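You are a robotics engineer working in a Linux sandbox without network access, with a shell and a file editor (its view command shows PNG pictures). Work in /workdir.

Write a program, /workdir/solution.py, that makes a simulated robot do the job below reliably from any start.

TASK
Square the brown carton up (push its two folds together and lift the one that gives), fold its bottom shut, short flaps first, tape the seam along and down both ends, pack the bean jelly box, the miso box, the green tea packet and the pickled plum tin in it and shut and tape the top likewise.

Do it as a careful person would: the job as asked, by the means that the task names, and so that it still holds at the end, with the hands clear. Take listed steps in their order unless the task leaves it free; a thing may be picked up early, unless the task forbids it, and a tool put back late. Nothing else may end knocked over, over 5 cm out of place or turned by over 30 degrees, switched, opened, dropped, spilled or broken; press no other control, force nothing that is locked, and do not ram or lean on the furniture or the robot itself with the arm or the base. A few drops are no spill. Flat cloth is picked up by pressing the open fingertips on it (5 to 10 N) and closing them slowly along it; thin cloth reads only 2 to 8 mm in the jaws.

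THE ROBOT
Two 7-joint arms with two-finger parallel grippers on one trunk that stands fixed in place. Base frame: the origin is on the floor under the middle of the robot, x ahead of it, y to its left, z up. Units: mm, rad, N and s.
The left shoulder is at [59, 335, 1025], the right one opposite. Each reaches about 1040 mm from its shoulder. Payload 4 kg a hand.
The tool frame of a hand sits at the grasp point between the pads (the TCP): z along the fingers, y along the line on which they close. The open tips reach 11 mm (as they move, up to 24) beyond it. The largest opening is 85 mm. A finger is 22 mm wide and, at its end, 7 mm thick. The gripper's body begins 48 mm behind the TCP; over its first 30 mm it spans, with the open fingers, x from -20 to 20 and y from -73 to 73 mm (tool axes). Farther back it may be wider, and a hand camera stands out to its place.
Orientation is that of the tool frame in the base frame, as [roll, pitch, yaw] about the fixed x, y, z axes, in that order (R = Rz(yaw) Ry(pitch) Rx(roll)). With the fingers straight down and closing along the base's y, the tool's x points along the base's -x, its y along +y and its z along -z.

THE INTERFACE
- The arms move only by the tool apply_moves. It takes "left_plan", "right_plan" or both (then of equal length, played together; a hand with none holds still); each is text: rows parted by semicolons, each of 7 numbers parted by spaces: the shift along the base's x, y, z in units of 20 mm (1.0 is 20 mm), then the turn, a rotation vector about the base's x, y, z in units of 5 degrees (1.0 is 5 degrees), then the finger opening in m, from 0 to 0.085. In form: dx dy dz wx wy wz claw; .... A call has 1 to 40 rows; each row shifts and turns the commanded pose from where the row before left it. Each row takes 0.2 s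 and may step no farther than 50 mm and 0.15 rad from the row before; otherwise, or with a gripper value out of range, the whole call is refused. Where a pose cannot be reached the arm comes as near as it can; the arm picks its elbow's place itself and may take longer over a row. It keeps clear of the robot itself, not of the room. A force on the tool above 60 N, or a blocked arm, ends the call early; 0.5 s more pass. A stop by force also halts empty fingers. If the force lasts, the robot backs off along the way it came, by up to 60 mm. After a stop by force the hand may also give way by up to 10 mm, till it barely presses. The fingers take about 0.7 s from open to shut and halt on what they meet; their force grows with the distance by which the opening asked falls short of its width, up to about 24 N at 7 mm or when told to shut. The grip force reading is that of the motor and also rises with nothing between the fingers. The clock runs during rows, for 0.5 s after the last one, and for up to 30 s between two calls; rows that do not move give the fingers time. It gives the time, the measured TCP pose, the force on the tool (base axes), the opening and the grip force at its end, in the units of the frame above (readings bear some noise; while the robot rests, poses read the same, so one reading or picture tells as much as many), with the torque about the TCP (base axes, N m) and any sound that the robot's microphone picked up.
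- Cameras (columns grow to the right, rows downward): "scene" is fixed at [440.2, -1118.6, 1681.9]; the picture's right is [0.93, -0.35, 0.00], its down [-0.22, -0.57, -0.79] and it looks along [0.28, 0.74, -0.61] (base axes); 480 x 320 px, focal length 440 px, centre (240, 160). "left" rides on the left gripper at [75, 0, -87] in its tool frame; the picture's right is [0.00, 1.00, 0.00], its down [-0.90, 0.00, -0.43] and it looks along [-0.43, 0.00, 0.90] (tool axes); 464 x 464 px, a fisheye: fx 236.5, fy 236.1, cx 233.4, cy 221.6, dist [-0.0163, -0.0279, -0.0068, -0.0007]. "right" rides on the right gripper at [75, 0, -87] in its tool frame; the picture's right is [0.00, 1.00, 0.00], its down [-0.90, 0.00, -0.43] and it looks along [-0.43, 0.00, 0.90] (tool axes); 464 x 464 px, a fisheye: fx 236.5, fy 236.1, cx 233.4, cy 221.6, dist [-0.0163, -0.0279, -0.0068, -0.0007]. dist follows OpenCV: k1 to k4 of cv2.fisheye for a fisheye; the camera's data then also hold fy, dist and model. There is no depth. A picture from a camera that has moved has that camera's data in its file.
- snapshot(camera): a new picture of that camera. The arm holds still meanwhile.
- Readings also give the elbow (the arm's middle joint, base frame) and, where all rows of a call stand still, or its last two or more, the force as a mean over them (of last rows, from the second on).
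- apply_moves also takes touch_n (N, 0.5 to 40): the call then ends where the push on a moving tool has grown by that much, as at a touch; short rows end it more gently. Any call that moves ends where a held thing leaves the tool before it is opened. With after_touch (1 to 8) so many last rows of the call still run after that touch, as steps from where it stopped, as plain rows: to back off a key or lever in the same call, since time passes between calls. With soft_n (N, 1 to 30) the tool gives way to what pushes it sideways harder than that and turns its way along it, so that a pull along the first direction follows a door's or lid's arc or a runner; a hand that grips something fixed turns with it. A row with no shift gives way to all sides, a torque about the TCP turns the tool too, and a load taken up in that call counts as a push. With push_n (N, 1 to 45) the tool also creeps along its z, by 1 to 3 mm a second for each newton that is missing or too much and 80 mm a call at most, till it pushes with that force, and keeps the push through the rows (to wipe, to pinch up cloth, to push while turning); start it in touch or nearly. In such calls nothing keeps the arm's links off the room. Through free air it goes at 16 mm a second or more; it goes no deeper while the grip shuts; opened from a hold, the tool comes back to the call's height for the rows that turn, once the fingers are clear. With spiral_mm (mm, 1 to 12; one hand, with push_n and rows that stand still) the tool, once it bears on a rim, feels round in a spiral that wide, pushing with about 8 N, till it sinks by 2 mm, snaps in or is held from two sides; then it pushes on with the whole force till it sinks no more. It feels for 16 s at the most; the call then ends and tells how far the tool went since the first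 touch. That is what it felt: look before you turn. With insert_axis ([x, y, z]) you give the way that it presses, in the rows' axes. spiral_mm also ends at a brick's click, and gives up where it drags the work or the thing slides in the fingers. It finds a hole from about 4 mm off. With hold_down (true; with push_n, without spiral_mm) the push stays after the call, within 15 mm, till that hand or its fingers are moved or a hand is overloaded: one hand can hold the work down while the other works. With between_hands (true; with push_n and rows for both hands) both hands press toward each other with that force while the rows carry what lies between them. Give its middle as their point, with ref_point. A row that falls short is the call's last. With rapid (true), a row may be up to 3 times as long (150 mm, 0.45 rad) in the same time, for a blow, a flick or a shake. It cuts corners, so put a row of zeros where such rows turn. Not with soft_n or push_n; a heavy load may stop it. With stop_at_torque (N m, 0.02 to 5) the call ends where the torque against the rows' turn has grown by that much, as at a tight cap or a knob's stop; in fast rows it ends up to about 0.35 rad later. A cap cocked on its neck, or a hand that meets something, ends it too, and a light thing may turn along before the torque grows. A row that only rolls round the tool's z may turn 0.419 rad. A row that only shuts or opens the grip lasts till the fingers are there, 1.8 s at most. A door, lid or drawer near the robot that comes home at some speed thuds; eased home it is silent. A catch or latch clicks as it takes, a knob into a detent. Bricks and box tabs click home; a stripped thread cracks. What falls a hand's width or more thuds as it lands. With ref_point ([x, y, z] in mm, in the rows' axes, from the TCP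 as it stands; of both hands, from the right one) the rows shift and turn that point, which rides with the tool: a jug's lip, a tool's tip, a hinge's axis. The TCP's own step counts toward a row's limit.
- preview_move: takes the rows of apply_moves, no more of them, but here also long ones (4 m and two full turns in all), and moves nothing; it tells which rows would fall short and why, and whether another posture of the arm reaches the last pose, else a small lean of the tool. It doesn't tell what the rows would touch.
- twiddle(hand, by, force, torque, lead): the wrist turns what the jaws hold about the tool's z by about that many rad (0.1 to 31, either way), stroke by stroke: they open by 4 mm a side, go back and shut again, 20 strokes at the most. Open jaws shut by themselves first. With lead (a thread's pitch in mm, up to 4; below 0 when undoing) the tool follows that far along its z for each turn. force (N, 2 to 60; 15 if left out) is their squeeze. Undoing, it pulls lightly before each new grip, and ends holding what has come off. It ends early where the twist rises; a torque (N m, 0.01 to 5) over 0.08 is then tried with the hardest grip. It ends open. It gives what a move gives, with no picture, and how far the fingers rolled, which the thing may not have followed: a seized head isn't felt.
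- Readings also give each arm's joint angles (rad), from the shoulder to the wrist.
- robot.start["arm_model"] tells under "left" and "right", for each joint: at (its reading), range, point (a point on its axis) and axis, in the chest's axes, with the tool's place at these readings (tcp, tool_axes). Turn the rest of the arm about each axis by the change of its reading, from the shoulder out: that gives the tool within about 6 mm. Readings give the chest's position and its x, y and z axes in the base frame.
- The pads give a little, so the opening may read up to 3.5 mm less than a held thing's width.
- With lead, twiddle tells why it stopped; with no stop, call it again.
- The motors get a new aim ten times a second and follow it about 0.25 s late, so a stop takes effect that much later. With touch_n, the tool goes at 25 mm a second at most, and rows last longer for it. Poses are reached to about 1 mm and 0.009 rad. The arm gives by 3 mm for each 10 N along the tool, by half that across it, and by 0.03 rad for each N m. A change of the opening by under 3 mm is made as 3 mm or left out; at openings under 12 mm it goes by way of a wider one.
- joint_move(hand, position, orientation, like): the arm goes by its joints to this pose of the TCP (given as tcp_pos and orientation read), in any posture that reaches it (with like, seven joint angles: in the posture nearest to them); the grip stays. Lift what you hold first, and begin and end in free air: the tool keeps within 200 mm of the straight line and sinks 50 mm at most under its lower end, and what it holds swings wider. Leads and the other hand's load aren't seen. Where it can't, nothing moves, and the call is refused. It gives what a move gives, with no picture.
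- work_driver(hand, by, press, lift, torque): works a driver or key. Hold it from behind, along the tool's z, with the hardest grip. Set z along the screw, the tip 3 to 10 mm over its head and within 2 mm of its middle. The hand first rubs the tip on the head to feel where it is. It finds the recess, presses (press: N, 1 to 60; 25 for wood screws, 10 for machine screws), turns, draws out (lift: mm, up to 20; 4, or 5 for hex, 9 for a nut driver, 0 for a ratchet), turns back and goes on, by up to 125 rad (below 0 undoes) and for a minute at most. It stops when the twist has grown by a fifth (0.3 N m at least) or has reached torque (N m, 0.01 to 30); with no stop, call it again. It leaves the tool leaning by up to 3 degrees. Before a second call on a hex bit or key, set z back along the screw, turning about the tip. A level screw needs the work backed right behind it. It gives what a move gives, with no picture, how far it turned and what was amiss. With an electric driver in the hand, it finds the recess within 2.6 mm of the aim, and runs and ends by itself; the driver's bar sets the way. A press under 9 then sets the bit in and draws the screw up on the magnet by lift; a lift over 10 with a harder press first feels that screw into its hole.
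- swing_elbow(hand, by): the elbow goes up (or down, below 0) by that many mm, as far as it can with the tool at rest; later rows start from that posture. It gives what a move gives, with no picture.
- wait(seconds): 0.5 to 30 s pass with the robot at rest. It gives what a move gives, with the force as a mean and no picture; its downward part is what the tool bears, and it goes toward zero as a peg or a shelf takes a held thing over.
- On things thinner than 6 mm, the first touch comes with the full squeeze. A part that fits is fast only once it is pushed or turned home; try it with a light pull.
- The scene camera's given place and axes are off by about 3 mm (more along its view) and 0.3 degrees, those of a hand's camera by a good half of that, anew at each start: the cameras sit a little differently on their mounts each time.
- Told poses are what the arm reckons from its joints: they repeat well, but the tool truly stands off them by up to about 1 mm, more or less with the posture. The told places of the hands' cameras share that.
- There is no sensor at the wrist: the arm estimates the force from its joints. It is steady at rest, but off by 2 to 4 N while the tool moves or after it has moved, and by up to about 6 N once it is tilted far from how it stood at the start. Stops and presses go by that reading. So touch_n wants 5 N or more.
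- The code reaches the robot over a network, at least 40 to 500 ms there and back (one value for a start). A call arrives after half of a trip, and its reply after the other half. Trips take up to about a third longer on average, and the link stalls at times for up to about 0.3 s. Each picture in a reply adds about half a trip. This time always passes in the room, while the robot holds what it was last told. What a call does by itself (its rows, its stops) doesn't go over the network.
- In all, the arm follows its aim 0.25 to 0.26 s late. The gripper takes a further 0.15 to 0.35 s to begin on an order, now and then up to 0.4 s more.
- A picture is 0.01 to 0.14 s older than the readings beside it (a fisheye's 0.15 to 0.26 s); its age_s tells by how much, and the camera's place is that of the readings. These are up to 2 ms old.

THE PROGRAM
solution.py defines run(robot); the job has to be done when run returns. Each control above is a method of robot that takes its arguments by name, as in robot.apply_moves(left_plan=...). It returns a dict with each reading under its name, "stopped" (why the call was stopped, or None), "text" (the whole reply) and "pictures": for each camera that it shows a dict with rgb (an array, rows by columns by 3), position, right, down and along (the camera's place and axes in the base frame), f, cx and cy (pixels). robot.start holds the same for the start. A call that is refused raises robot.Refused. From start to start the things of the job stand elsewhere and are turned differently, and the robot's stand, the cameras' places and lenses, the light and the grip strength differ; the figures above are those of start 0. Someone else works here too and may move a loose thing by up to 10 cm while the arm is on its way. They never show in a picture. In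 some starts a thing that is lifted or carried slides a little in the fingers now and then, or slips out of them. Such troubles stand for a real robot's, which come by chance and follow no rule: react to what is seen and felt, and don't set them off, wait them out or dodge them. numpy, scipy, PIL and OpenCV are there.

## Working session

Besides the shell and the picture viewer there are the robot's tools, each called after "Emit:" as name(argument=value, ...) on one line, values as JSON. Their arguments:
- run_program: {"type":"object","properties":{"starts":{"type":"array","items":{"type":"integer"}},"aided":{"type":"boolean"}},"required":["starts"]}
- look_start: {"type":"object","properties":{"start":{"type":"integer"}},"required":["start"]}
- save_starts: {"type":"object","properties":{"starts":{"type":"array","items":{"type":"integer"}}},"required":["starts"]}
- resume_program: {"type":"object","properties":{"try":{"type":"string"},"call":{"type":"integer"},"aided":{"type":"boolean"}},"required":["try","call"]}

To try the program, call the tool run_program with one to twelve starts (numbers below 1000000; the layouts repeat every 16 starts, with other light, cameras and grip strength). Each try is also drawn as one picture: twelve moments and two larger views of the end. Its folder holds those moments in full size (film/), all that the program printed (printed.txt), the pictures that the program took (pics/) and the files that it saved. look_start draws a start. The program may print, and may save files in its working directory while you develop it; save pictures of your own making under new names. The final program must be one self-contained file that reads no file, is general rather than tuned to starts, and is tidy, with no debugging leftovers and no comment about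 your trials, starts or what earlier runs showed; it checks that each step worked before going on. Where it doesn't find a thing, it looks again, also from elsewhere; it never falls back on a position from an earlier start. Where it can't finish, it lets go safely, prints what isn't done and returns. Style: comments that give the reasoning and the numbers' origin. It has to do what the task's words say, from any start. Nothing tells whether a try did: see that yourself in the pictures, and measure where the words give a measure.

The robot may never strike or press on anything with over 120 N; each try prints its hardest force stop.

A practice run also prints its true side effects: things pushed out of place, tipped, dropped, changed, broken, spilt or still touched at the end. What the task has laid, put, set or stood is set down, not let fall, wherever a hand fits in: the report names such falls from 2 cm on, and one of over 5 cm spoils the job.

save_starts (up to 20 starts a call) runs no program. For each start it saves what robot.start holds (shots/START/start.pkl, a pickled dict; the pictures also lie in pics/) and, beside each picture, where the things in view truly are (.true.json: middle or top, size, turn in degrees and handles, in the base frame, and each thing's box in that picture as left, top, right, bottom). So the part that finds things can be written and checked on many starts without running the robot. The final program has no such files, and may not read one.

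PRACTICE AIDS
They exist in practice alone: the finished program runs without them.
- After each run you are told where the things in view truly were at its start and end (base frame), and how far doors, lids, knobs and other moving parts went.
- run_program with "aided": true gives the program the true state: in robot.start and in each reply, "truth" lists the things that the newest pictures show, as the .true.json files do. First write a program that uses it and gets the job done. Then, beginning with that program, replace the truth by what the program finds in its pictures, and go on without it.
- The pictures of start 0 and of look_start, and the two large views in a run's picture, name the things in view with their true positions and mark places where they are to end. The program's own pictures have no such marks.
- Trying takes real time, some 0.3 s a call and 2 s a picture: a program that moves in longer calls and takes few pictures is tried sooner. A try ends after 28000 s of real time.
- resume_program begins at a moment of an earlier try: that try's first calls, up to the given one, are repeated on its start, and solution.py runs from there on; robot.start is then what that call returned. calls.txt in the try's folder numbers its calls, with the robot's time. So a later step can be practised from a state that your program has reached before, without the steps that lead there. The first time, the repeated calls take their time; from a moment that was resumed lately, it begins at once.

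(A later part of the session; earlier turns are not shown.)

```bash
cd /workdir; cat src/60_vision.py; cat dev/overlay.py
```

```text
# ---------------------------------------------------------------------------------------
# Seeing
# ---------------------------------------------------------------------------------------

# A tint is (log red/green, log green/blue) less that of the grey mat, which takes out shade and colour cast.
# For each colour, as measured in pictures: its tint's direction, how far that may be off, and its least size.
COLOURS = {"card": (60, 24, 0.16), "orange": (54, 18, 0.3), "red": (-1, 18, 0.28), "purple": (-38, 16, 0.2),
           "green": (136, 36, 0.08), "deep green": (133, 18, 0.3)}
GREY, WOOD = np.array([0.08, 0.12]), np.array([0.21, 0.26])     # the mat itself, to within 0.17; the table's tint


class View:
    """A picture, its camera, and how far along each pixel's ray the robot is in the way."""

    def __init__(self, picture, robot_balls=(), grey=GREY):
        self.rgb = np.asarray(picture["rgb"])[..., :3].astype(np.float32)
        self.place = np.array(picture["position"], float)
        self.axes = np.column_stack([picture[k] for k in ("right", "down", "along")]).astype(float)
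        self.focal = np.array([picture["f"], picture.get("fy", picture["f"])])
        self.middle = np.array([picture["cx"], picture["cy"]]) - 0.5    # counted from the first pixel's middle
        self.dist = np.array(picture["dist"]) if picture.get("model") == "fisheye" else None

        # The cameras squeeze what is nearly white together; the second term draws it apart again.
        smooth = cv2.GaussianBlur(self.rgb, (0, 0), 0.9)
        logs = np.log(smooth + 6) - 0.15 * np.log(1.04 - smooth / 255)
        self.raw_tint = logs[..., :2] - logs[..., 1:]
        self.against(grey)
        # Shadows have edges too, so brightness counts for less than tint.
        features = np.dstack([self.raw_tint, logs.mean(2) / 3])
        self.slopes = np.gradient(features, axis=1), np.gradient(features, axis=0)

        self.free = np.full(self.rgb.shape[:2], 1e4, np.float32)
        for *centre, radius in sorted(robot_balls, key=lambda ball: -norm(ball[:3] - self.place)):
            away, radius = norm(centre - self.place), max(radius + 4, 8)
            if (centre - self.place) @ self.axes[:, 2] > radius + 15:
                pixel = self.project(np.array(centre))[0]
                cv2.circle(self.free, pixel.astype(int), int(1.1 * self.focal[0] * np.arcsin(radius / away)), away - radius, -1)

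    def against(self, grey):
        """Works out how much each pixel is like each colour, given the mat's own tint."""
        self.tint = (self.raw_tint - grey).astype(np.float32)
        size, hue = norm(self.tint), bearing(self.tint)
        self.like = {name: np.clip((width - np.abs(hue - middle)) / 8 + 0.5, 0, 1) * np.clip(1.5 * size / least - 1, 0, 1)
                     for name, (middle, width, least) in COLOURS.items()}
        return self

    def grey(self, points):
        """The camera's colour cast, from points all over the table: the mat's is the common tint that goes with the wood's."""
        pixels, seen = self.shows(points)
        tints = self.sample(self.raw_tint, pixels[seen])
        common = lambda offset, within: (cdist(tints + offset, tints) < within).sum(1)
        return tints[(common(0, 0.025) * (common(WOOD, 0.06) + 5) * (norm(tints - GREY) < 0.2)).argmax()]

    def project(self, points):
        """The pixels of points, and which of them lie in the picture."""
        local = (points - self.place) @ self.axes
        if self.dist is None:
            plane, ahead = local[..., :2] / np.maximum(local[..., 2:], 1), local[..., 2] > 1
        else:
            off = norm(local[..., :2]) + 1e-9
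            angle = np.arctan2(off, local[..., 2])
            bent = angle * (1 + np.polyval(np.append(self.dist[::-1], 0), angle ** 2))
            plane, ahead = local[..., :2] * col(bent / off), angle < 1.06    # beyond, the lens's rim is dark
        pixels = self.middle + self.focal * plane
        return pixels, ahead & (pixels > 1).all(-1) & (pixels < np.array(self.rgb.shape[1::-1]) - 2).all(-1)

    def shows(self, points):
        """The same, but leaving out the points that the robot hides."""
        pixels, seen = self.project(points)
        return pixels, seen & (norm(points - self.place) < self.sample(self.free, pixels, cv2.INTER_NEAREST))

    @staticmethod
    def sample(image, pixels, how=cv2.INTER_LINEAR):
        flat = pixels.reshape(-1, 2).astype(np.float32)
        padded = np.resize(flat, (len(flat) // 1000 + 1, 1000, 2))      # remap takes no very long rows
        values = cv2.remap(image, padded, None, how, borderMode=cv2.BORDER_REPLICATE)
        return values.reshape(-1, *image.shape[2:])[:len(flat)].reshape(*pixels.shape[:-1], *image.shape[2:])

    def likeness(self, pixels, colours):
        """How much the pixels have their colours, which are given along the last axis."""
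        like = np.zeros(pixels.shape[:-1])
        for name in set(colours) & set(COLOURS):
            like[..., colours == name] = self.sample(self.like[name], pixels[..., colours == name, :])
        return like

    def cast(self, points, solids):
        """For the rays through points: how far they go till they meet a block, which that is, and its face's normal."""
        axes = solids[:, 3:12].reshape(-1, 3, 3).astype(np.float32)
        start = apply(flip(axes), self.place - solids[:, :3]).T[:, :, None].astype(np.float32)
        way = axes.transpose(2, 0, 1) @ unit(points - self.place).T.astype(np.float32) + 1e-9
        half = np.copysign(solids[:, 12:].T[:, :, None].astype(np.float32), way)
        enter = (-half - start) / way
        reach = np.where((enter.max(0) < ((half - start) / way).min(0)) & (enter.max(0) > 0), enter.max(0), 1e4)
        first, each = reach.argmin(0), np.arange(len(points))
        return reach[first, each], first, axes[first, :, enter[:, first, each].argmax(0)]


def on_blocks(solids, which, local):
    """Points that are given in their blocks' own frames."""
    return solids[which, :3] + apply(solids[which, 3:12].reshape(-1, 3, 3), local)


def block_edges(solids, step):
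    """Points along all edges that aren't very short: their block, their place in its frame, and the edge's direction there."""
    found = []
    for k, half in enumerate(solids[:, 12:]):
        for axis in np.flatnonzero(half > 2.5):
            count = int(np.ceil(2 * half[axis] / step))
            found += [(k, *np.roll((t, a, b), axis) * half, *np.eye(3)[axis])
                      for t in (2 * np.arange(count) + 1) / count - 1 for a in (-1, 1) for b in (-1, 1)]
    found = np.array(found)
    return found[:, 0].astype(int), found[:, 1:4], found[:, 4:]


class Fit:
    """Lays a model over the edges in some views.

    model(numbers) gives its blocks, and colours one colour for each block. The numbers are
    sought within about spread of those at the start; others are blocks that may hide it.
    """

    OFFSETS = np.arange(-20, 20.1, 0.5)     # mm to either side of an edge of the model

    def __init__(self, views, model, colours, start, spread, others, random):
        self.views, self.model, self.colours, self.others = views, model, np.append(colours, "none"), others
        self.numbers, spread = np.array(start, float), np.array(spread, float)
        solids = model(self.numbers)
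        self.edges = block_edges(solids, np.clip(np.ptp(corners(solids), axis=(0, 1)).max() / 22, 5, 14))
        for share, blurs in ((1, (5, 3.5, 2.5, 2)), (0.25, (2, 1.5, 1.5))):
            slopes, marks = self.marks(spread)
            self.support = self.worth = self.grasp = 0.0
            if len(marks) < 10:
                return
            best, each = np.zeros((1, len(spread))), np.arange(len(marks))
            for k, blur in enumerate(blurs):
                near = np.minimum(marks @ np.exp(-(self.OFFSETS[:, None] - self.OFFSETS) ** 2 / (2 * blur ** 2)), 1)
                steps = best[random.integers(len(best), size=500)]
                steps[20:] += random.normal(0, share * 0.5 ** k, (480, len(spread)))
                found = near[each, np.clip(np.rint(steps @ slopes * 2).astype(int) + 40, 0, 80)]
                # What the views don't tell stays as it was.
                order = np.argsort(dot(*[steps + (self.numbers - start) / spread] * 2) - found.sum(1))[:12]
                best, found = steps[order], found[order[0]]
            self.numbers = self.numbers + best[:4].mean(0) * spread
        self.support, self.worth = found.mean(), (found - 0.25).sum()
        # How many edge points hold it in the way in which it is least sure; a round thing's turn doesn't count.
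        levers = np.array([slope / np.abs(slope).max() for slope in slopes[:3] if np.abs(slope).max() > 1.2])
        self.grasp = np.linalg.eigvalsh(levers * found @ levers.T)[0]

    def convincing(self, support=0.44):
        """Right fits have 0.44 to 0.9 of their edges borne out; wrong ones that line up with some of them, about 0.35."""
        return self.support > support and self.worth > 12 and self.grasp > 2.5

    def marks(self, spread):
        """For each edge point in view: how each number shifts it, and how well the picture's edges beside it would suit."""
        which, local, direction = self.edges
        solids = self.model(self.numbers)
        points = on_blocks(solids, which, local)
        ways = on_blocks(solids, which, local + direction) - points
        shifts = np.array([on_blocks(self.model(self.numbers + step / 20), which, local) - points for step in np.diag(spread)]) * 20
        everything, slopes, marks = np.vstack([solids, self.others]), [np.zeros((len(spread), 0))], [np.zeros((0, 81))]
        for view in self.views:
            sideways, away = np.cross(ways, unit(points - view.place)), norm(points - view.place)
            use = np.flatnonzero(view.shows(points)[1] & (norm(sideways) > 0.4) & (away > 60) & (away < 800))
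            use = use[view.cast(points[use], everything)[0] > away[use] - 2.5]
            # An edge shows where the rays on its two sides meet different colours, slopes or depths.
            sideways = unit(sideways[use])
            (far, one, face), (other_far, two, other_face) = (view.cast(points[use] + sideways * s, everything) for s in (-1.7, 1.7))
            colours = [self.colours[np.where(f < 1e4, np.minimum(k, len(solids)), -1)] for f, k in ((far, one), (other_far, two))]
            real = (colours[0] != colours[1]) | (colours[0] != "none") & ((np.abs(dot(face, other_face)) < 0.8) | (np.abs(far - other_far) > 25))
            use, sideways = use[real], sideways[real]
            if not len(use):
                continue
            pixels, seen = view.shows(points[use] + self.OFFSETS[:, None, None] * sideways)
            normal = unit(pixels[41] - pixels[39])
            steep = norm(sum(view.sample(slope, pixels) * normal[:, k:k + 1] for k, slope in enumerate(view.slopes)))
            mark = steep ** 2 / (steep ** 2 + 0.015 ** 2) * seen * (steep > np.roll(steep, 1, 0)) * (steep >= np.roll(steep, -1, 0))
            for side, own, beside in ((-1, colours[0][real], colours[1][real]), (1, colours[1][real], colours[0][real])):
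                like = view.likeness(pixels + normal * side * 2.5, np.where(own == "none", beside, own))
                mark *= np.where(own == "none", 1 - 0.5 * like, 0.25 + 0.75 * like)
            slopes.append(dot(shifts[:, use], sideways))
            marks.append(mark.T)
        return np.hstack(slopes), np.vstack(marks)


def likely_places(views, solids, colours, centre, reach, swing, random, count):
    """Distinct shifts (up to reach) and turns about centre (up to swing) that fill the blocks' outline, and no more, with their colours."""
    areas, size = solids[:, 12] * solids[:, 13], norm(level(corners(solids) - centre)).mean() / 2
    which = random.choice(len(solids), 200, p=areas / areas.sum())
    points = on_blocks(solids, which, (solids[which, 12:] + size / 2) * random.uniform(-1, 1, (200, 3)))
    hits = [view.cast(points, solids)[:2] for view in views]
    expected = [(np.where(far < 1e4, 1, -1), np.array(colours)[np.where(far < 1e4, first, which)]) for far, first in hits]

    def rate(moves, some=200):
        placed = centre + level(moves)[:, None] + (points[:some] - centre) @ flip(turn(Z, moves[:, 2]))
        return sum((seen * (view.likeness(pixels, colour[:some]) - 0.5)) @ sign[:some]
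                   for view, (sign, colour) in zip(views, expected) for pixels, seen in [view.shows(placed)])

    moves = random.uniform(-1, 1, (4000, 3)) * (reach, reach, swing)
    rates, chosen = rate(moves, 70), []
    for _ in range(count):
        best = moves[rates.argmax()]
        rates[norm((moves - best) * (1, 1, np.radians(size))) < 0.7 * size] = -np.inf
        for step in size / np.array([4, 6, 10, 16]):
            near = best + np.vstack([0 * Z, random.normal(0, step, (40, 3)) * (1, 1, np.degrees(1 / size))])
            best = near[rate(near).argmax()]
        chosen.append(best)
    return chosen


def find(views, guesses, others, reach, swing, random):
    """The thing that suits the pictures best, and its fit: one of the guesses, shifted up to reach and turned up to swing."""
    def fit(guess, numbers):
        found = Fit(views, lambda n: guess.moved(n).looks(), guess.colours, numbers, (8, 8, 5, 3), others, random)
        return guess.moved(found.numbers), found

    tried = []
    for guess in guesses:
        moves = likely_places(views, guess.looks(), guess.colours, guess.centre, reach, swing, random, 6)
        tried += [fit(guess, (*move, 0)) for move in [0 * Z] + moves]
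    # A second fit starts with the right edges in sight, and is no longer drawn toward a poor start.
    expected, *rivals = (fit(thing, np.zeros(4)) for thing, _ in tried[:1] + sorted(tried[1:], key=lambda t: -t[1].worth)[:3])
    rival = max(rivals, key=lambda t: t[1].worth)
    return expected if expected[1].worth > 0.87 * rival[1].worth else rival


def find_room(views):
    """The table's front edge and its end at the side wall.

    The wood is a warmer colour than floor and wall, so in a view from above the two lines are
    those, square to each other, across which the warmth rises the most.
    """
    step, best = 5, (0, None)
    grid = vec(*np.meshgrid(np.arange(-300, 1500, step), np.arange(-1200, 1200, step), indexing="ij"), TABLE)
    rise, count = 0, 0
    for view in views:
        pixels, seen = view.project(grid)
        colour = cv2.GaussianBlur(view.sample(view.rgb, pixels), (0, 0), 1) + 8
        seen = cv2.erode(seen.astype(np.uint8), np.ones((7, 7)))
        warmth = np.clip(np.log(colour[..., 0] / colour[..., 2]), 0.2, 0.65)
        rise, count = rise + np.stack(np.gradient(warmth), -1) * col(seen), count + seen
    rise = (rise / col(np.maximum(count, 1))).astype(np.float32)
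    depth, left = np.meshgrid(np.arange(300, 1250, step), np.arange(-800, 900, step), indexing="ij")
    for yaw in np.arange(-60, 60.1, 1.0):
        deep, leftward = heading(yaw)[:2], heading(yaw + 90)[:2]
        cells = (col(depth) * deep + col(left) * leftward - grid[0, 0, :2]) / step
        turned = cv2.remap(rise, cells[..., ::-1].astype(np.float32), None, cv2.INTER_LINEAR)
        front = np.clip(turned @ deep, -0.03, 0.03)[:80].sum(1)
        row = front.argmax()
        wall = np.clip(-turned @ leftward, -0.03, 0.03)[row:row + 150, 200:].sum(0)
        if front[row] + wall.max() > best[0]:
            best = front[row] + wall.max(), Room(heading(yaw) * depth[row, 0] + heading(yaw + 90) * left[0, 200 + wall.argmax()], yaw)
    return best[1]


# ================= DEV OVERLAY =================
import pickle, time, json, base64, traceback
np.set_printoptions(precision=1, suppress=True, linewidth=220)
_log=open('log.txt','w') if not globals().get('MOCK') else None
def log(*a):
    s=' '.join(str(x) for x in a)
    if _log: _log.write(s+'\n'); _log.flush()
    else: LOG.append(s)
A=lambda *a:np.array(a,float)
_call=Bot.call
def call(self,control,**kw):
    q0=np.round(self.joints(kw['hand']),2).tolist() if 'hand' in kw else 0
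    try: _call(self,control,**kw)
    except Slipped: self.n+=1; log('   SLIPPED at call',self.n,control,self.last['stopped'],{h:(self.place(h),self.gap(h)) for h in HANDS}); raise
    except Exception as e: self.n+=1; log('   REFUSED',control,str(e)[:60],kw.get('hand'),q0,np.round(kw.get('like',0),2).tolist()); raise
    self.n=getattr(self,'n',0)+1
    known=('clock','left_','right_','chest','left joints','right joints','stops so far')
    ex=' | '.join(l.split('; the commanded')[0] for l in self.last['text'].split('\n') if l and not l.startswith(known))
    if control=='joint_move':
        e=np.abs(self.joints(kw['hand'])-kw['like']).max()
        if e>.35 or self.last['stopped']: log('   jm',kw['hand'],'off by %.2f'%e,q0,np.round(kw['like'],2).tolist(),np.round(self.joints(kw['hand']),2).tolist(),ex[:150])
    elif control=='apply_moves': self.ex=getattr(self,'ex','')+ex
Bot.call=call
_go=Bot.go
def go(self,ways,*a,**kw):
    self.ex=''
    try: return _go(self,ways,*a,**kw)
    finally:
        if VERBOSE and (getattr(self,'tag','') not in('','near','leave') or self.ex or max(norm(self.place(h)-ways[h][-1].place) for h in ways)>3): log('  %3d %5.0f %-9s'%(self.n,self.last['clock'],getattr(self,'tag','')[:9]),' '.join('%s e%s F%s g%.0f%s'%(h[0].upper(),np.round(self.place(h)-ways[h][-1].place).astype(int),np.round(self.force(h)).astype(int),self.gap(h),self.qd.get(h,'')) for h in ways),self.ex[:130])
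        self.tag=''; self.qd={}
Bot.go=go; Bot.qd={}
_play=Bot.play
def play(self,plan,*st,**kw):
    st=[s_ for s_ in st if s_ in plan.stages]
    if len(st)>1 and set(st[:-1])&set(FILM):
        for s_ in st: r=play(self,plan,s_,**kw)
        return r
    self.tag='+'.join(st); r=_play(self,plan,*st,**kw)
    k=max(i for i,s in enumerate(plan.stages) if s in st)
    for h in [kw['only']] if kw.get('only') else plan.ways:
        d=np.abs(self.joints(h)-plan.joints[h][k]).max()
        if d>.25: log('      joints of',h,'off plan by %.2f'%d,np.round(self.joints(h),2).tolist(),np.round(plan.joints[h][k],2).tolist())
    if set(st)&set(FILM): self.job.film(st)
    return r
Bot.play=play
def explain(p,bot):
    out=[]; name=lambda k:next(s for s in p.stages[k:] if s)+str(k)
    if not p.best:
        for h,way in p.ways.items():
            arm=bot.arms[h]; sc=np.minimum(1,np.min([arm.stretch(q.place+q.press,q.tool) for q in way],0)); t=[h,'reach',int((sc>.05).sum())]
            for k in range(len(way)):
                al=np.flatnonzero(sc>.05)
                if not len(al): break
                c,r,w=p.placed(arm,h,k,al); v=(distance(c,p.solids[k])-r)/w; sc[al]=np.minimum(sc[al],v.min(1)); n=int((sc>.05).sum())
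                if n<.6*len(al):
                    i=v.min(1).argmax(); j=v[i].argmin(); t+=[name(k),n,'b%s s%d'%(arm.hand(way[k].gap)[j,:3].astype(int),np.argmin([distance(c[i,j][None],x[None])[0] for x in p.solids[k]]))]
            out.append(' '.join(map(str,t)))
        return ' ; '.join(out)
    B={}
    for h,way in p.ways.items():
        arm=bot.arms[h]; i=p.best[h]; B[h]=[]
        for k,q in enumerate(way):
            c,sz=arm.body(p.joints[h][k][None],q.gap); c=c[0]; B[h].append((c,sz)); v=(distance(c,p.solids[k])-sz[:,0])/sz[:,1]; j=v.argmin()
            bn=lambda j:'link%d'%j if j<len(LINKS) else str(arm.hand(q.gap)[j-len(LINKS),:3].astype(int))
            out+=[(v[j],'%s %s %s s%d'%(h[0],name(k),bn(j),np.argmin([distance(c[j][None],x[None])[0] for x in p.solids[k]]))),(arm.stretch((q.place+q.press)[i],q.tool[i]),h[0]+' reach '+name(k)),(arm.ease(p.joints[h][k][None],h in p.through)[0],h[0]+' ease '+name(k)+str(np.round(p.joints[h][k],1)))]
            still=([bot.balls(OTHER[h])]+[b for f,b in p.other.items() if f<=k])[-1]
            if len(p.ways)==1 and still is not None:
                v=(distance_to_balls(c,still)-8-sz[:,0])/sz[:,1]; out.append((v.min(),'%s still %s %s'%(h[0],name(k),bn(v.argmin()))))
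    if len(B)==2:
        for k,((c,s_),(d,t)) in enumerate(zip(B['left'],B['right'])):
            v=(cdist(c,d)-s_[:,:1]-t[:,0]-8)/np.maximum(s_[:,1:],t[:,1]); i,j=np.unravel_index(v.argmin(),v.shape); out.append((v.min(),'apart %s %s-%s'%(name(k),'link%d'%i if i<8 else bot.arms['left'].hand(p.ways['left'][k].gap)[i-8,:3].astype(int),'link%d'%j if j<8 else bot.arms['right'].hand(p.ways['right'][k].gap)[j-8,:3].astype(int))))
    seen=set(); r=[]
    for v,t in sorted(out):
        key=t[:5] if t.split()[1] in('reach','ease','still') or t.startswith('apart') else t[0]
        if key not in seen and len(r)<3 and v<1: seen.add(key); r.append('%.2f %s'%(v,t))
    return ' ; '.join(r)
_choose=Plan.choose
def choose(self,bot):
    _choose(self,bot); t='%.2f'%self.score if self.best else 'reach'
    if self.parent or self.count>1000: bot.tried[-1]+='>'+t; bot.plans[-1]=max(self,bot.plans[-1],key=lambda p:p.merit)
    else: bot.tried.append(t); bot.plans.append(self)
    return self
Plan.choose=choose
_best=best_plan
def best_plan(bot,what,plans,*a):
    bot.tried=[]; bot.plans=[]; t=time.time()
    try: p=_best(bot,what,plans,*a)
    except Trouble:
        log(' PLAN FAIL',what,bot.tried)
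        for q in bot.plans[:6]: log('      why:',explain(q,bot))
        raise
    d=lambda h:(lambda z:'%s az%d ln%d'%(h[0],bearing(-z),np.degrees(np.arccos(-z[2]))))(p.ways[h][len(p.stages)//2].tool[p.best[h]][:,2])
    if what!='stand back' or p.score<.7: log(' plan',what,'=%.2f'%p.score,' '.join(bot.tried),'%.0fs'%(time.time()-t),[d(h) for h in p.ways])
    if p.score<.7: log('      why:',explain(p,bot))
    bot.plan=p; return p
def record(self,cam):
    b=self.bot; b.cur={t['name']:t for t in b.last.get('truth',[])}
    if b.n!=b.Tn+1: b.T={}
    b.Tn=b.n; b.T.update(b.cur)
    pickle.dump(dict(n=b.n,cam=cam,step=self.stepname,pic={k:v for k,v in b.last['pictures'][cam].items() if k!='rgb'},jpg=cv2.imencode('.png',b.last['pictures'][cam]['rgb'])[1],truth=b.cur,
        q={h:b.joints(h) for h in HANDS},gap={h:b.gap(h) for h in HANDS},state=state(self)),open('shot%03d.pkl'%b.n,'wb')); return b.cur
def snap(self,cam): self.bot.call('snapshot',camera=cam); return record(self,cam)
_view=Scene.view
def view(self,hand): v=_view(self,hand); record(self,hand); return v
Scene.view=view
def flaps_text(T):
    return ' '.join('%s=%g'%(''.join(w[:2] for w in n.split()[2:]),t['now']) for n,t in T.items() if 'now' in t and (n.endswith('left wall') or 'flap' in n and abs(t['now'])>.9))
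def film(self,st):
    T=snap(self,'scene'); c=truth_carton(T); o=''
    if c is not None:
        c=renamed(c,self.carton); d=(c.centre-self.carton.centre)@self.carton.axes; o='off %s %s'%(np.round(d).astype(int),np.round(np.degrees(rotvec(self.carton.axes.T@c.axes))).astype(int))
    log('      ##',flaps_text(T),o)
Job.film=film
def truth_carton(T,old=None):
    from scipy.optimize import least_squares
    P={n[13:]:t for n,t in T.items() if n.startswith('brown carton ') and 'pivot' in t}; names=('front','left','back','right')
    if len(P)<3 or not any('wall' in n for n in P) or not any('flap' in n for n in P): return None
    w=next(n for n in P if 'wall' in n); skew=P[w]['now']; skew=180-skew if w=='back wall' else skew
    flaps=np.array([[P.get('%s %s flap'%(n,m),{}).get('now',np.nan) for n in names] for m in('bottom','top')],float)
    def res(x):
        c=Carton(x[:3],Rotation.from_rotvec(x[3:]).as_matrix(),skew); r=[]
        for n,t in P.items():
            i=names.index(n.split()[0]); mid,out,_,_=c.wall(i)
            if 'wall' in n: r+=[mid+out*CARD/2-t['centre'],(-c.axes[:,2]-t['axis'])*100]
            else:
                e=int('top' in n); r+=[c.flap(i,e)[0]+out*CARD/2-t['pivot'],(np.cross(out,c.axes[:,2])*(2*e-1)-t['axis'])*100]
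        return np.concatenate(r)
    up=-unit(A(*P[w]['axis'])); o=np.cross(up,[.3,.5,.81])
    f=min((least_squares(res,np.r_[P[w]['centre'],rotvec(frame(up,turn(up,a)@o))],max_nfev=15) for a in(0,120,240)),key=lambda f:f.cost)
    if np.abs(f.fun).max()>4: log('   truth fit residual',np.abs(f.fun).max())
    return Carton(f.x[:3],Rotation.from_rotvec(f.x[3:]).as_matrix(),skew,flaps)
def renamed(c,old):
    """the same carton in the naming nearest to old"""
    best=None
    for sa,su in itertools.product((1,-1),repeat=2):
        al,up=c.axes[:,0]*sa,c.axes[:,2]*su; ax=np.column_stack([al,np.cross(up,al),up]); f=c.flaps[::su]
        f=f[:,[0 if sa*su>0 else 2,1 if sa>0 else 3,2 if sa*su>0 else 0,3 if sa>0 else 1]]
        o=Carton(c.centre,ax,c.skew if su>0 else 180-c.skew,f); s=np.trace(ax.T@old.axes)
        if best is None or s>best[0]: best=s,o
    o=best[1]; o.flaps=np.where(np.isnan(o.flaps),old.flaps,o.flaps); return o
def change(a,b): return norm(a.centre-b.centre),np.degrees(norm(rotvec(a.axes@b.axes.T)))
def true_thing(name,t):
    c=A(*t['centre'])
    return Thing(GUN if 'gun' in name else TRAY if 'tray' in name else name,c,turn(Z,t['yaw'])@turn(Y,t['tilt']))
def vs_truth(self,t):
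    T=self.bot.T; I=lambda v:np.round(v).astype(int)
    if t.name=='carton':
        c=truth_carton(T)
        if c is None: return '(no truth)',0
        c=renamed(c,t); e=t.centre-c.centre; a=np.degrees(norm(rotvec(t.axes@c.axes.T))); df=np.abs(np.clip(c.flaps,-5,90)-np.clip(t.flaps,-5,90)).max()
        return 'err %s %.0fdeg skew %.1f/%.1f'%(I(e),a,t.skew,c.skew)+(' flaps %s/%s'%(I(t.flaps).tolist(),I(c.flaps).tolist()) if df>5 else ''),max(norm(e)/4.5,a/2,abs(t.skew-c.skew)/2,df/8)
    x=T.get({GUN:'red tape gun',TRAY:'green tray'}.get(t.name,t.name))
    if not x: return '(no truth)',0
    e=t.centre-x['centre']; a=wrap(bearing(t.axes[:,0])-x['yaw'],360 if t.name==GUN else .01 if t.name==TIN else 180)
    return 'err %s %.0fdeg tilt %g'%(I(e),a,x['tilt']),max(norm(e)/4.5,abs(a)/3)
_find=find
def find(*a):
    t,f=_find(*a); JOB[0].bot.fit='%.2f/%.0f/%.1f'%(f.support,f.worth,f.grasp)
    if not f.convincing(): log('      unconvincing',t.name,'call',JOB[0].bot.n,JOB[0].bot.fit,vs_truth(JOB[0],t)[0])
    return t,f
JOB=[]
def watch(name,which):
    f=getattr(Scene,name)
    def g(self,*a,**k):
        old=which(self,*a); r=f(self,*a,**k); t=which(self,*a); txt,bad=vs_truth(self,t); d=change(t,old)
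        if bad>1 or d[0]>6 or d[1]>3 or name=='see_flaps': log('   %s%s %s call %d moved %.0fmm %.0fdeg %s %s'%('!!'*int(bad>2),name,t.name,self.bot.n,*d,txt,self.bot.fit))
        return r
    setattr(Scene,name,g)
def held_gun(self,*a):
    b=self.bot; ax=b.tool('right')@self.grip[1].T; return Thing(GUN,b.place('right')-ax@self.grip[0],ax)
_grip=Scene.see_grip
def see_grip(self):
    r=_grip(self); t=self.bot.T.get('red tape gun'); g=self.grip
    log('   grip call %d place %s slant %.0f stayed %s centre err %s'%(self.bot.n,g[0],np.degrees(np.arctan2(-g[1][2,2],g[1][0,2])),r,t and np.round((held_gun(self).centre-t['centre'])@held_gun(self).axes))); return r
_survey=Scene.survey
def survey(self):
    _survey(self); r=self.room; log('room',r.corner,r.yaw,self.greys)
    for t in [self.carton,*self.things.values()]:
        txt,bad=vs_truth(self,t)
        if bad>1: log('   survey',t.name,txt)
if not MOCK:
    watch('see_carton',lambda s,*a:s.carton); watch('see_flaps',lambda s,*a:s.carton); watch('see_thing',lambda s,n,*a:s.things[n]); Scene.see_grip=see_grip; Scene.survey=survey
def state(job):
    def plain(o):
        if isinstance(o,(Carton,Thing,Room,Pose)): return ('@',type(o).__name__,plain(o.__dict__))
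        if isinstance(o,dict): return {k:plain(v) for k,v in o.items()}
        return o
    return plain({**{k:v for k,v in job.__dict__.items() if k!='bot'},'_told':job.bot.told,'_carry':job.bot.carrying,'_n':job.bot.n})
def restore(job,s):
    def back(o):
        if isinstance(o,tuple) and len(o)==3 and isinstance(o[0],str) and o[0]=='@':
            x=object.__new__(globals()[o[1]]); x.__dict__.update(back(o[2])); return x
        if isinstance(o,dict): return {k:back(v) for k,v in o.items()}
        return o
    s=back(s); b=job.bot; b.told,b.carrying,b.n=s.pop('_told'),s.pop('_carry'),s.pop('_n'); job.__dict__.update(s); job.hold_gun(s.get('grip'))
_init,_steps,_run=Job.__init__,Job.steps,run
def init(job,robot):
    first=0
    if RESUME: first,s,start=pickle.loads(base64.b64decode(RESUME)); robot.start.update(start)
    _init(job,robot); b=job.bot; b.n=0; b.job=job; b.T={}; b.Tn=-1; b.fit=''; b.first=first; JOB[:]=[job]; job.stepname=''
    if RESUME: restore(job,s)
def save(job,k,name=None):
    if not MOCK: pickle.dump((k,state(job),{x:job.bot.robot.start[x] for x in('arm_model','chest position','chest axes')}),open('state%02d.pkl'%(name or k),'wb'))
AFTER={}
def steps(job):
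    def wrapped(k,name,step):
        def f():
            b=job.bot; again=job.stepname==name and getattr(b,'k',-1)==k; b.k=k
            if not again: save(job,k)
            log('== %d %s  call %d  t=%.0f%s'%(k,name,b.n,b.last['clock'],' AGAIN'*again)); job.stepname=name
            try: step()
            except Exception as e:
                log('FAILED',k,name,'call',b.n,repr(e)[:200],'' if isinstance(e,Trouble) else traceback.format_exc()[-700:]); b.fails=getattr(b,'fails',0)+1; save(job,k,50+b.fails)
                if MOCK: raise RuntimeError
                raise
            if k==1: log('   spot',job.spot,job.seam)
            if k in AFTER and not MOCK: AFTER[k](job)
        return name,f
    return [wrapped(k,*s) for k,s in enumerate(_steps(job))][job.bot.first:LAST+1]
Job.__init__,Job.steps=init,steps
print=lambda *a:log('PRINT',*a)
def run(robot):
    try: _run(robot)
    except Exception:
        if not MOCK: log('CRASH',traceback.format_exc()[-500:])
        return
    job=JOB[0]; b=job.bot; save(job,min(LAST,98)+1); log('== END call %d t=%.0f'%(b.n,b.last['clock']),{w:b.heard.count(w) for w in('rip','snap','thud')})

_route=find_route
def find_route(arm,start,goal,*a):
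    r=_route(arm,start,goal,*a)
    if r is None: log('   no route',np.round(start,2).tolist(),np.round(goal,2).tolist())
    return r
```

```bash
cd /workdir; cat src/40_planner.py; cat dev/build.py dev/logs.sh tmp/x_look.py; cat tmp/v5.txt; ps aux | grep v5 | head -3
```

```text
# ---------------------------------------------------------------------------------------
# Planning. A score of 1 means that every ball has the room it wants, 0 that one touches.
# ---------------------------------------------------------------------------------------

GOOD, PASSABLE = 0.7, 0.3


def fittest(score):
    """Which candidates pass; if hardly any do, those that come nearest, so that better ones can be bred from them."""
    return np.argsort(-score, kind="stable")[:max(12, (score > 0.05).sum())]


class Plan:
    """Many candidate ways for one or both hands through the same stages, of which one is chosen.

    fill(plan, *arguments) draws the free choices and adds the stages. Given a parent, the
    choices are drawn near to those of its best candidates.
    """

    def __init__(self, fill, arguments, random, count, parent=None, spread=0.0):
        self.random, self.count, self.parent, self.spread = random, count, parent, spread
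        self.draws, self.stages, self.solids, self.ways, self.cost = [], [], [], {}, {}
        self.other = {}     # from which pose on a resting arm will be where (as balls), if not where it is
        self.busy = ()      # hands that are at work already, and so must go on from their present posture
        self.through = ()   # hands whose wrist has to pass through straight, which it does with the elbow well out
        self.correction = np.eye(3), 0 * Z, 0 * Z
        self.score, self.merit, self.best, self.joints, self.elite = -99.0, -99.0, {}, {}, []
        fill(self, *arguments)

    def some(self, low, high):
        draw = self.random.uniform(0, 1, self.count)
        if self.parent:
            near = np.resize(self.parent.draws[len(self.draws)][self.parent.elite], self.count)
            draw = np.clip(near + self.random.normal(0, self.spread, self.count) * (np.arange(self.count) > 1), 0, 0.999)
        self.draws.append(draw)
        return low + (high - low) * draw

    def any(self, *choices):
        return np.array(choices)[self.some(0, len(choices)).astype(int)]

    def add(self, stage, solids, **poses):
        """Appends a pose for each hand (one left out stays), with poses between for the checks."""
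        full = lambda a, *shape: np.broadcast_to(a, (self.count, *shape))
        poses = {h: Pose(full(p.place, 3), full(p.tool, 3, 3), p.gap, full(p.press, 3)) for h, p in poses.items()}
        poses = {**{h: way[-1] for h, way in self.ways.items()}, **poses}
        lines = {h: between((way[-1].place, way[-1].tool), (poses[h].place, poses[h].tool), 32, 0.3)
                 for h, way in self.ways.items()}
        parts = max([n for n, _ in lines.values()], default=1)
        for k in range(1, parts + 1):
            for hand, pose in poses.items():
                self.ways.setdefault(hand, []).append(Pose(*lines[hand][1](k / parts), pose.gap) if k < parts else pose)
            self.stages.append(stage if k == parts else None)
            self.solids.append(solids)

    def poses(self, *stages):
        """The chosen poses of these stages, for each hand."""
        return {h: [Pose(p.place[self.best[h]] + p.press[self.best[h]], p.tool[self.best[h]], p.gap).carried(*self.correction)
                    for p, stage in zip(way, self.stages) if stage in stages] for h, way in self.ways.items()}

    def follow(self, planned, seen):
        """Moves the plan with a thing that isn't quite where it was planned for. Tells whether that will do."""
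        self.correction = seen.axes @ planned.axes.T, planned.centre, level(seen.centre, planned.centre[2])
        return near(planned, seen)

    def outcome(self):
        spin, start, end = self.correction
        return self.result.turned(spin, end + spin @ (self.result.centre - start))

    def placed(self, arm, hand, k, which):
        """The hand's balls at the kth pose of some candidates: centres, radius and room."""
        pose, balls = self.ways[hand][k], arm.hand(self.ways[hand][k].gap)
        return pose.place[which, None] + balls[:, :3] @ flip(pose.tool[which]), balls[:, 3], balls[:, 4]

    def shortlist(self, arm, hand, now, still):
        """One hand's best (bonus, score, candidate, postures); still is the resting arm's balls, if any."""
        def room(k, centres, radius, wanted):
            free = np.hstack([distance(centres[:, part], self.solids[k], (radius + wanted)[part].max())
                              for part in np.array_split(np.arange(len(radius)), 1 + len(radius) // 30)])
            balls = [still] + [balls for first, balls in self.other.items() if first <= k]
            if balls[-1] is not None:
                free = np.minimum(free, distance_to_balls(centres, balls[-1]) - 8)
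            return ((free - radius) / wanted).min(1)

        way, cost = self.ways[hand], self.cost.get(hand, 0) + np.zeros(self.count)
        score = np.minimum(1, np.min([arm.stretch(p.place + p.press, p.tool) for p in way], 0))
        top = fittest(score)
        if score.max() < -1.5:
            return []
        for k in range(len(way)):
            score[top] = np.minimum(score[top], room(k, *self.placed(arm, hand, k, top)))
            top = top[fittest(score[top])]
        top = top[np.argsort(cost[top] - score[top])[:40]]

        # Postures for the first pose: from the present one, and from seeds all over the joints' ranges.
        seeds = 1 if hand in self.busy else max(20, 120 // len(top))
        which = np.repeat(top, seeds)
        q = self.random.uniform(arm.low, arm.high, (len(which), 7))
        q[:, 0], q[:, 1], q[:, 3] = q[:, 0] * 0.6, np.abs(q[:, 1]) * 0.7, np.abs(q[:, 3])
        for k in range(min(seeds, 5)):
            q[k::seeds] = now + self.random.normal(0, 0.15 * k, (len(top), 7))
        if self.parent and seeds > 1:
            q[5::seeds] = self.parent.joints[hand][0]
        q = wrap(arm.track(q, way[0].place[which], way[0].tool[which], 22, 1e-3)[0], 2 * np.pi)
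        score, path = score[which], np.zeros((len(which), 0, 7))
        for k, pose in enumerate(way):
            q, error, points = arm.track(q, pose.place[which], pose.tool[which], 3)
            links = arm.links(points)
            own = norm(links[:, :3, None] - self.placed(arm, hand, k, which)[0][:, None, ::3]).min((1, 2))
            score = np.min([score, 2 - error / 2, arm.ease(q, hand in self.through), (own - 75) / 40, (arm.elbow_rise(points) - 20 + 15 * k) / 40,
                            room(k, links, LINKS[:, 3], LINKS[:, 4])], 0)
            alive = fittest(score)
            q, which, score, path = q[alive], which[alive], score[alive], np.hstack([path, q[:, None]])[alive]
        # An elbow that is high and on its own side leaves the most freedom for the steps to come.
        elbow = (points[alive, 3] - arm.shoulder) @ vec(0, 0.4 * SIDE[hand], 1)
        if hand in self.through:
            elbow = 3 * np.minimum(SIDE[hand] * (arm.forward(path[:, 0])[2][:, 3] - arm.shoulder)[:, 1], 260)
        travel = np.abs(path[:, 0] - now).max(1) + 2 * (path[:, 0, 5] * now[5] < 0)     # a wrist that flips swings wide
        bonus = elbow / 2000 - cost[which] - 0.05 * travel
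        chosen = []
        for i in np.argsort(-score - bonus):
            if len(chosen) < 60 and sum(c[2] == which[i] for c in chosen) < 2:
                chosen.append((bonus[i], score[i], which[i], path[i]))
        return chosen

    def choose(self, bot):
        hands = list(self.ways)
        still = bot.balls(OTHER[hands[0]]) if len(hands) == 1 else None
        lists = []
        for hand in hands:
            lists.append(self.shortlist(bot.arms[hand], hand, bot.joints(hand), still))
            if not lists[-1]:
                return self
        bodies = {}

        def body(hand, entry):
            if id(entry) not in bodies:
                bodies[id(entry)] = [bot.arms[hand].body(q[None], pose.gap) for q, pose in zip(entry[3], self.ways[hand])]
            return bodies[id(entry)]

        def apart(a, b):
            # The robot itself refuses to bring its two arms nearer than about 8 mm.
            return min(((cdist(p[0], q[0]) - s[:, :1] - t[:, 0] - 8) / np.maximum(s[:, 1:], t[:, 1])).min()
                       for (p, s), (q, t) in zip(body(hands[0], a), body(hands[1], b)))

        # Sets in the order of their own merit, till none can be among the best in spite of the room between the arms.
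        ranking = []
        for entries in sorted(itertools.product(*lists), key=lambda es: -min(e[1] for e in es) - np.mean([e[0] for e in es]))[:900]:
            bonus, score = np.mean([e[0] for e in entries]), min(e[1] for e in entries)
            if len(ranking) > 5 and score + bonus <= ranking[5][0]:
                break
            score = min(score, apart(*entries)) if len(hands) == 2 else score
            ranking = sorted(ranking + [(score + bonus, score, entries)], key=lambda r: -r[0])[:6]
        self.merit, self.score, entries = ranking[0]
        self.best, self.joints = ({h: e[i] for h, e in zip(hands, entries)} for i in (2, 3))
        self.elite = [e[2] for _, _, entries in ranking for e in entries]
        return self


def best_plan(bot, what, options, enough=GOOD):
    """The plan of the first of these options, each (fill, arguments...), that is good; or else the best."""
    best = None
    for fill, *arguments in options:
        plan = Plan(fill, arguments, bot.random, 500).choose(bot)
        for spread, hopeless in ((0.25, -5), (0.18, -2), (0.12, -0.8), (0.1, 0), (0.06, 0.15)):
            if hopeless < plan.score < enough + spread:
                plan = max(plan, Plan(fill, arguments, bot.random, 150, plan, spread).choose(bot), key=lambda p: p.merit)
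        if best is None or plan.score > best.score:
            best = plan
        if plan.score >= enough:
            break
    if best is None or best.score < PASSABLE:
        raise NoWay("no way to " + what)
    return best


def find_route(arm, start, goal, gap, solids, other, seed):
    """Postures from start to goal between which the joints can turn evenly, clear of everything."""
    def clearance(q):
        centres, sizes = arm.body(q, gap)
        free = np.minimum(distance(centres, solids, 100), distance_to_balls(centres, other)) - sizes[:, 0]
        own = norm(centres[:, :3, None] - centres[:, None, len(LINKS)::3]).min((1, 2)) - 75
        return np.column_stack([free[:, :len(LINKS)].min(1), free[:, len(LINKS):].min(1), own, arm.elbow_rise(arm.forward(q)[2]) - 10])

    ends = clearance(np.array([start, goal]))

    def advance(a, b):
        """The last free posture on the way from a to b."""
        q = np.linspace(a, b, int(np.abs(b - a).max() / 0.05) + 2)
        # 30 mm all round, but near either end no more than there is at that end.
        wanted = np.minimum(30, np.min([room - 4 + 25 * col(norm(q - end)) for room, end in zip(ends, (start, goal))], 0))
        blocked = np.flatnonzero((clearance(q) < wanted).any(1))
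        return q[max(blocked[0] - 2, 0)] if len(blocked) else b

    # Two trees of free ways grow from both ends till they meet; a branch is a list of postures.
    random, trees = np.random.default_rng(seed), ([[start]], [[goal]])
    low, high = np.maximum(arm.low + 0.15, (-9, 0.15, -9, 0.5, -9, -9, -9)), arm.high - 0.15
    for k in range(1200):
        target, branches = np.clip((start, goal)[k % 2] + random.normal(0, min(k / 40, 1), 7) * random.uniform(), low, high), {}
        for side in (k % 2, 1 - k % 2):
            nearest = min(trees[side], key=lambda branch: norm(branch[-1] - target))
            reached, wanted = advance(nearest[-1], target), target
            branches[side], target = nearest + [reached], reached
            trees[side].append(branches[side])
        if reached is wanted:
            route, short = branches[0] + branches[1][::-1], [start]
            while len(route) > 1:
                skip = next((i for i in range(len(route) - 1, 1, -1) if advance(route[0], route[i]) is route[i]), 1)
                route = route[skip:]
                short.append(route[0])
            return short
    return None
import sys,glob,base64,argparse,pickle,py_compile
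def source(): return ''.join(open(f).read() for f in sorted(glob.glob('/workdir/src/*.py')))
def dev(last=99,truth=True,resume='',film=(),verbose=True,mock=False,extra=''):
    return source()+'\nLAST=%d; TRUTH=%r; RESUME=%r; FILM=%r; VERBOSE=%r; MOCK=%r; LOG=[]\n'%(last,truth,resume,tuple(film),verbose,mock)+open('/workdir/dev/overlay.py').read()+extra
if __name__=='__main__':
    a=argparse.ArgumentParser(); a.add_argument('--final',action='store_true'); a.add_argument('--last',type=int,default=99); a.add_argument('--see',action='store_true'); a.add_argument('--resume',nargs=2); a.add_argument('--film',default=''); a.add_argument('--extra'); a=a.parse_args()
    r=''
    if a.resume:
        rr=a.resume[0].split('_'); d=glob.glob('/workdir/runs/%03d_*%s'%(int(rr[0]),'start'+rr[1] if rr[1:] else ''))[0]; raw=open(d+'/state%02d.pkl'%int(a.resume[1]),'rb').read(); r=base64.b64encode(raw).decode(); print(d.split('/')[-1],'call',pickle.loads(raw)[1]['_n'])
    open('/workdir/solution.py','w').write(source() if a.final else dev(a.last,not a.see,r,a.film.split(','),extra=open(a.extra).read() if a.extra else ''))
    py_compile.compile('/workdir/solution.py',doraise=True)
#!/bin/bash
# logs of the last run (all starts), from step $1 on
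n=$(ls /workdir/runs | tail -1 | cut -c1-3); n=${3:-$n}
for d in /workdir/runs/${n}_*; do echo "#### $d"; awk -v k=${1:-0} '/^== [0-9]/{on=($2>=k)} /^FAILED/{on=1} on' $d/log.txt | cut -c1-${2:-200}; done

def look_end(self,hand='left',sign=-1):
    b=self.bot; c=self.carton; far=c.axes[:,0]*sign; S=self.around(); az=bearing(far)
    b.begin(best_plan(b,'look',[(plan_look,b,hand,c.centre+far*110+Z*15,S,0,(200,300),(az-55,az+55),(35,75))]),S); snap(self,hand); log('   end picture',b.n)
def tape_looks(self):
    try: look_end(self)
    except NoWay: pass
    snap(self,'scene'); log('      ##',flaps_text(self.bot.cur))
AFTER[8]=AFTER[18]=tape_looks
agent    10981  0.0  0.0   7696  3128 ?        S    14:42   0:00 timeout 900 python3 tmp/v5.py 053,048
```

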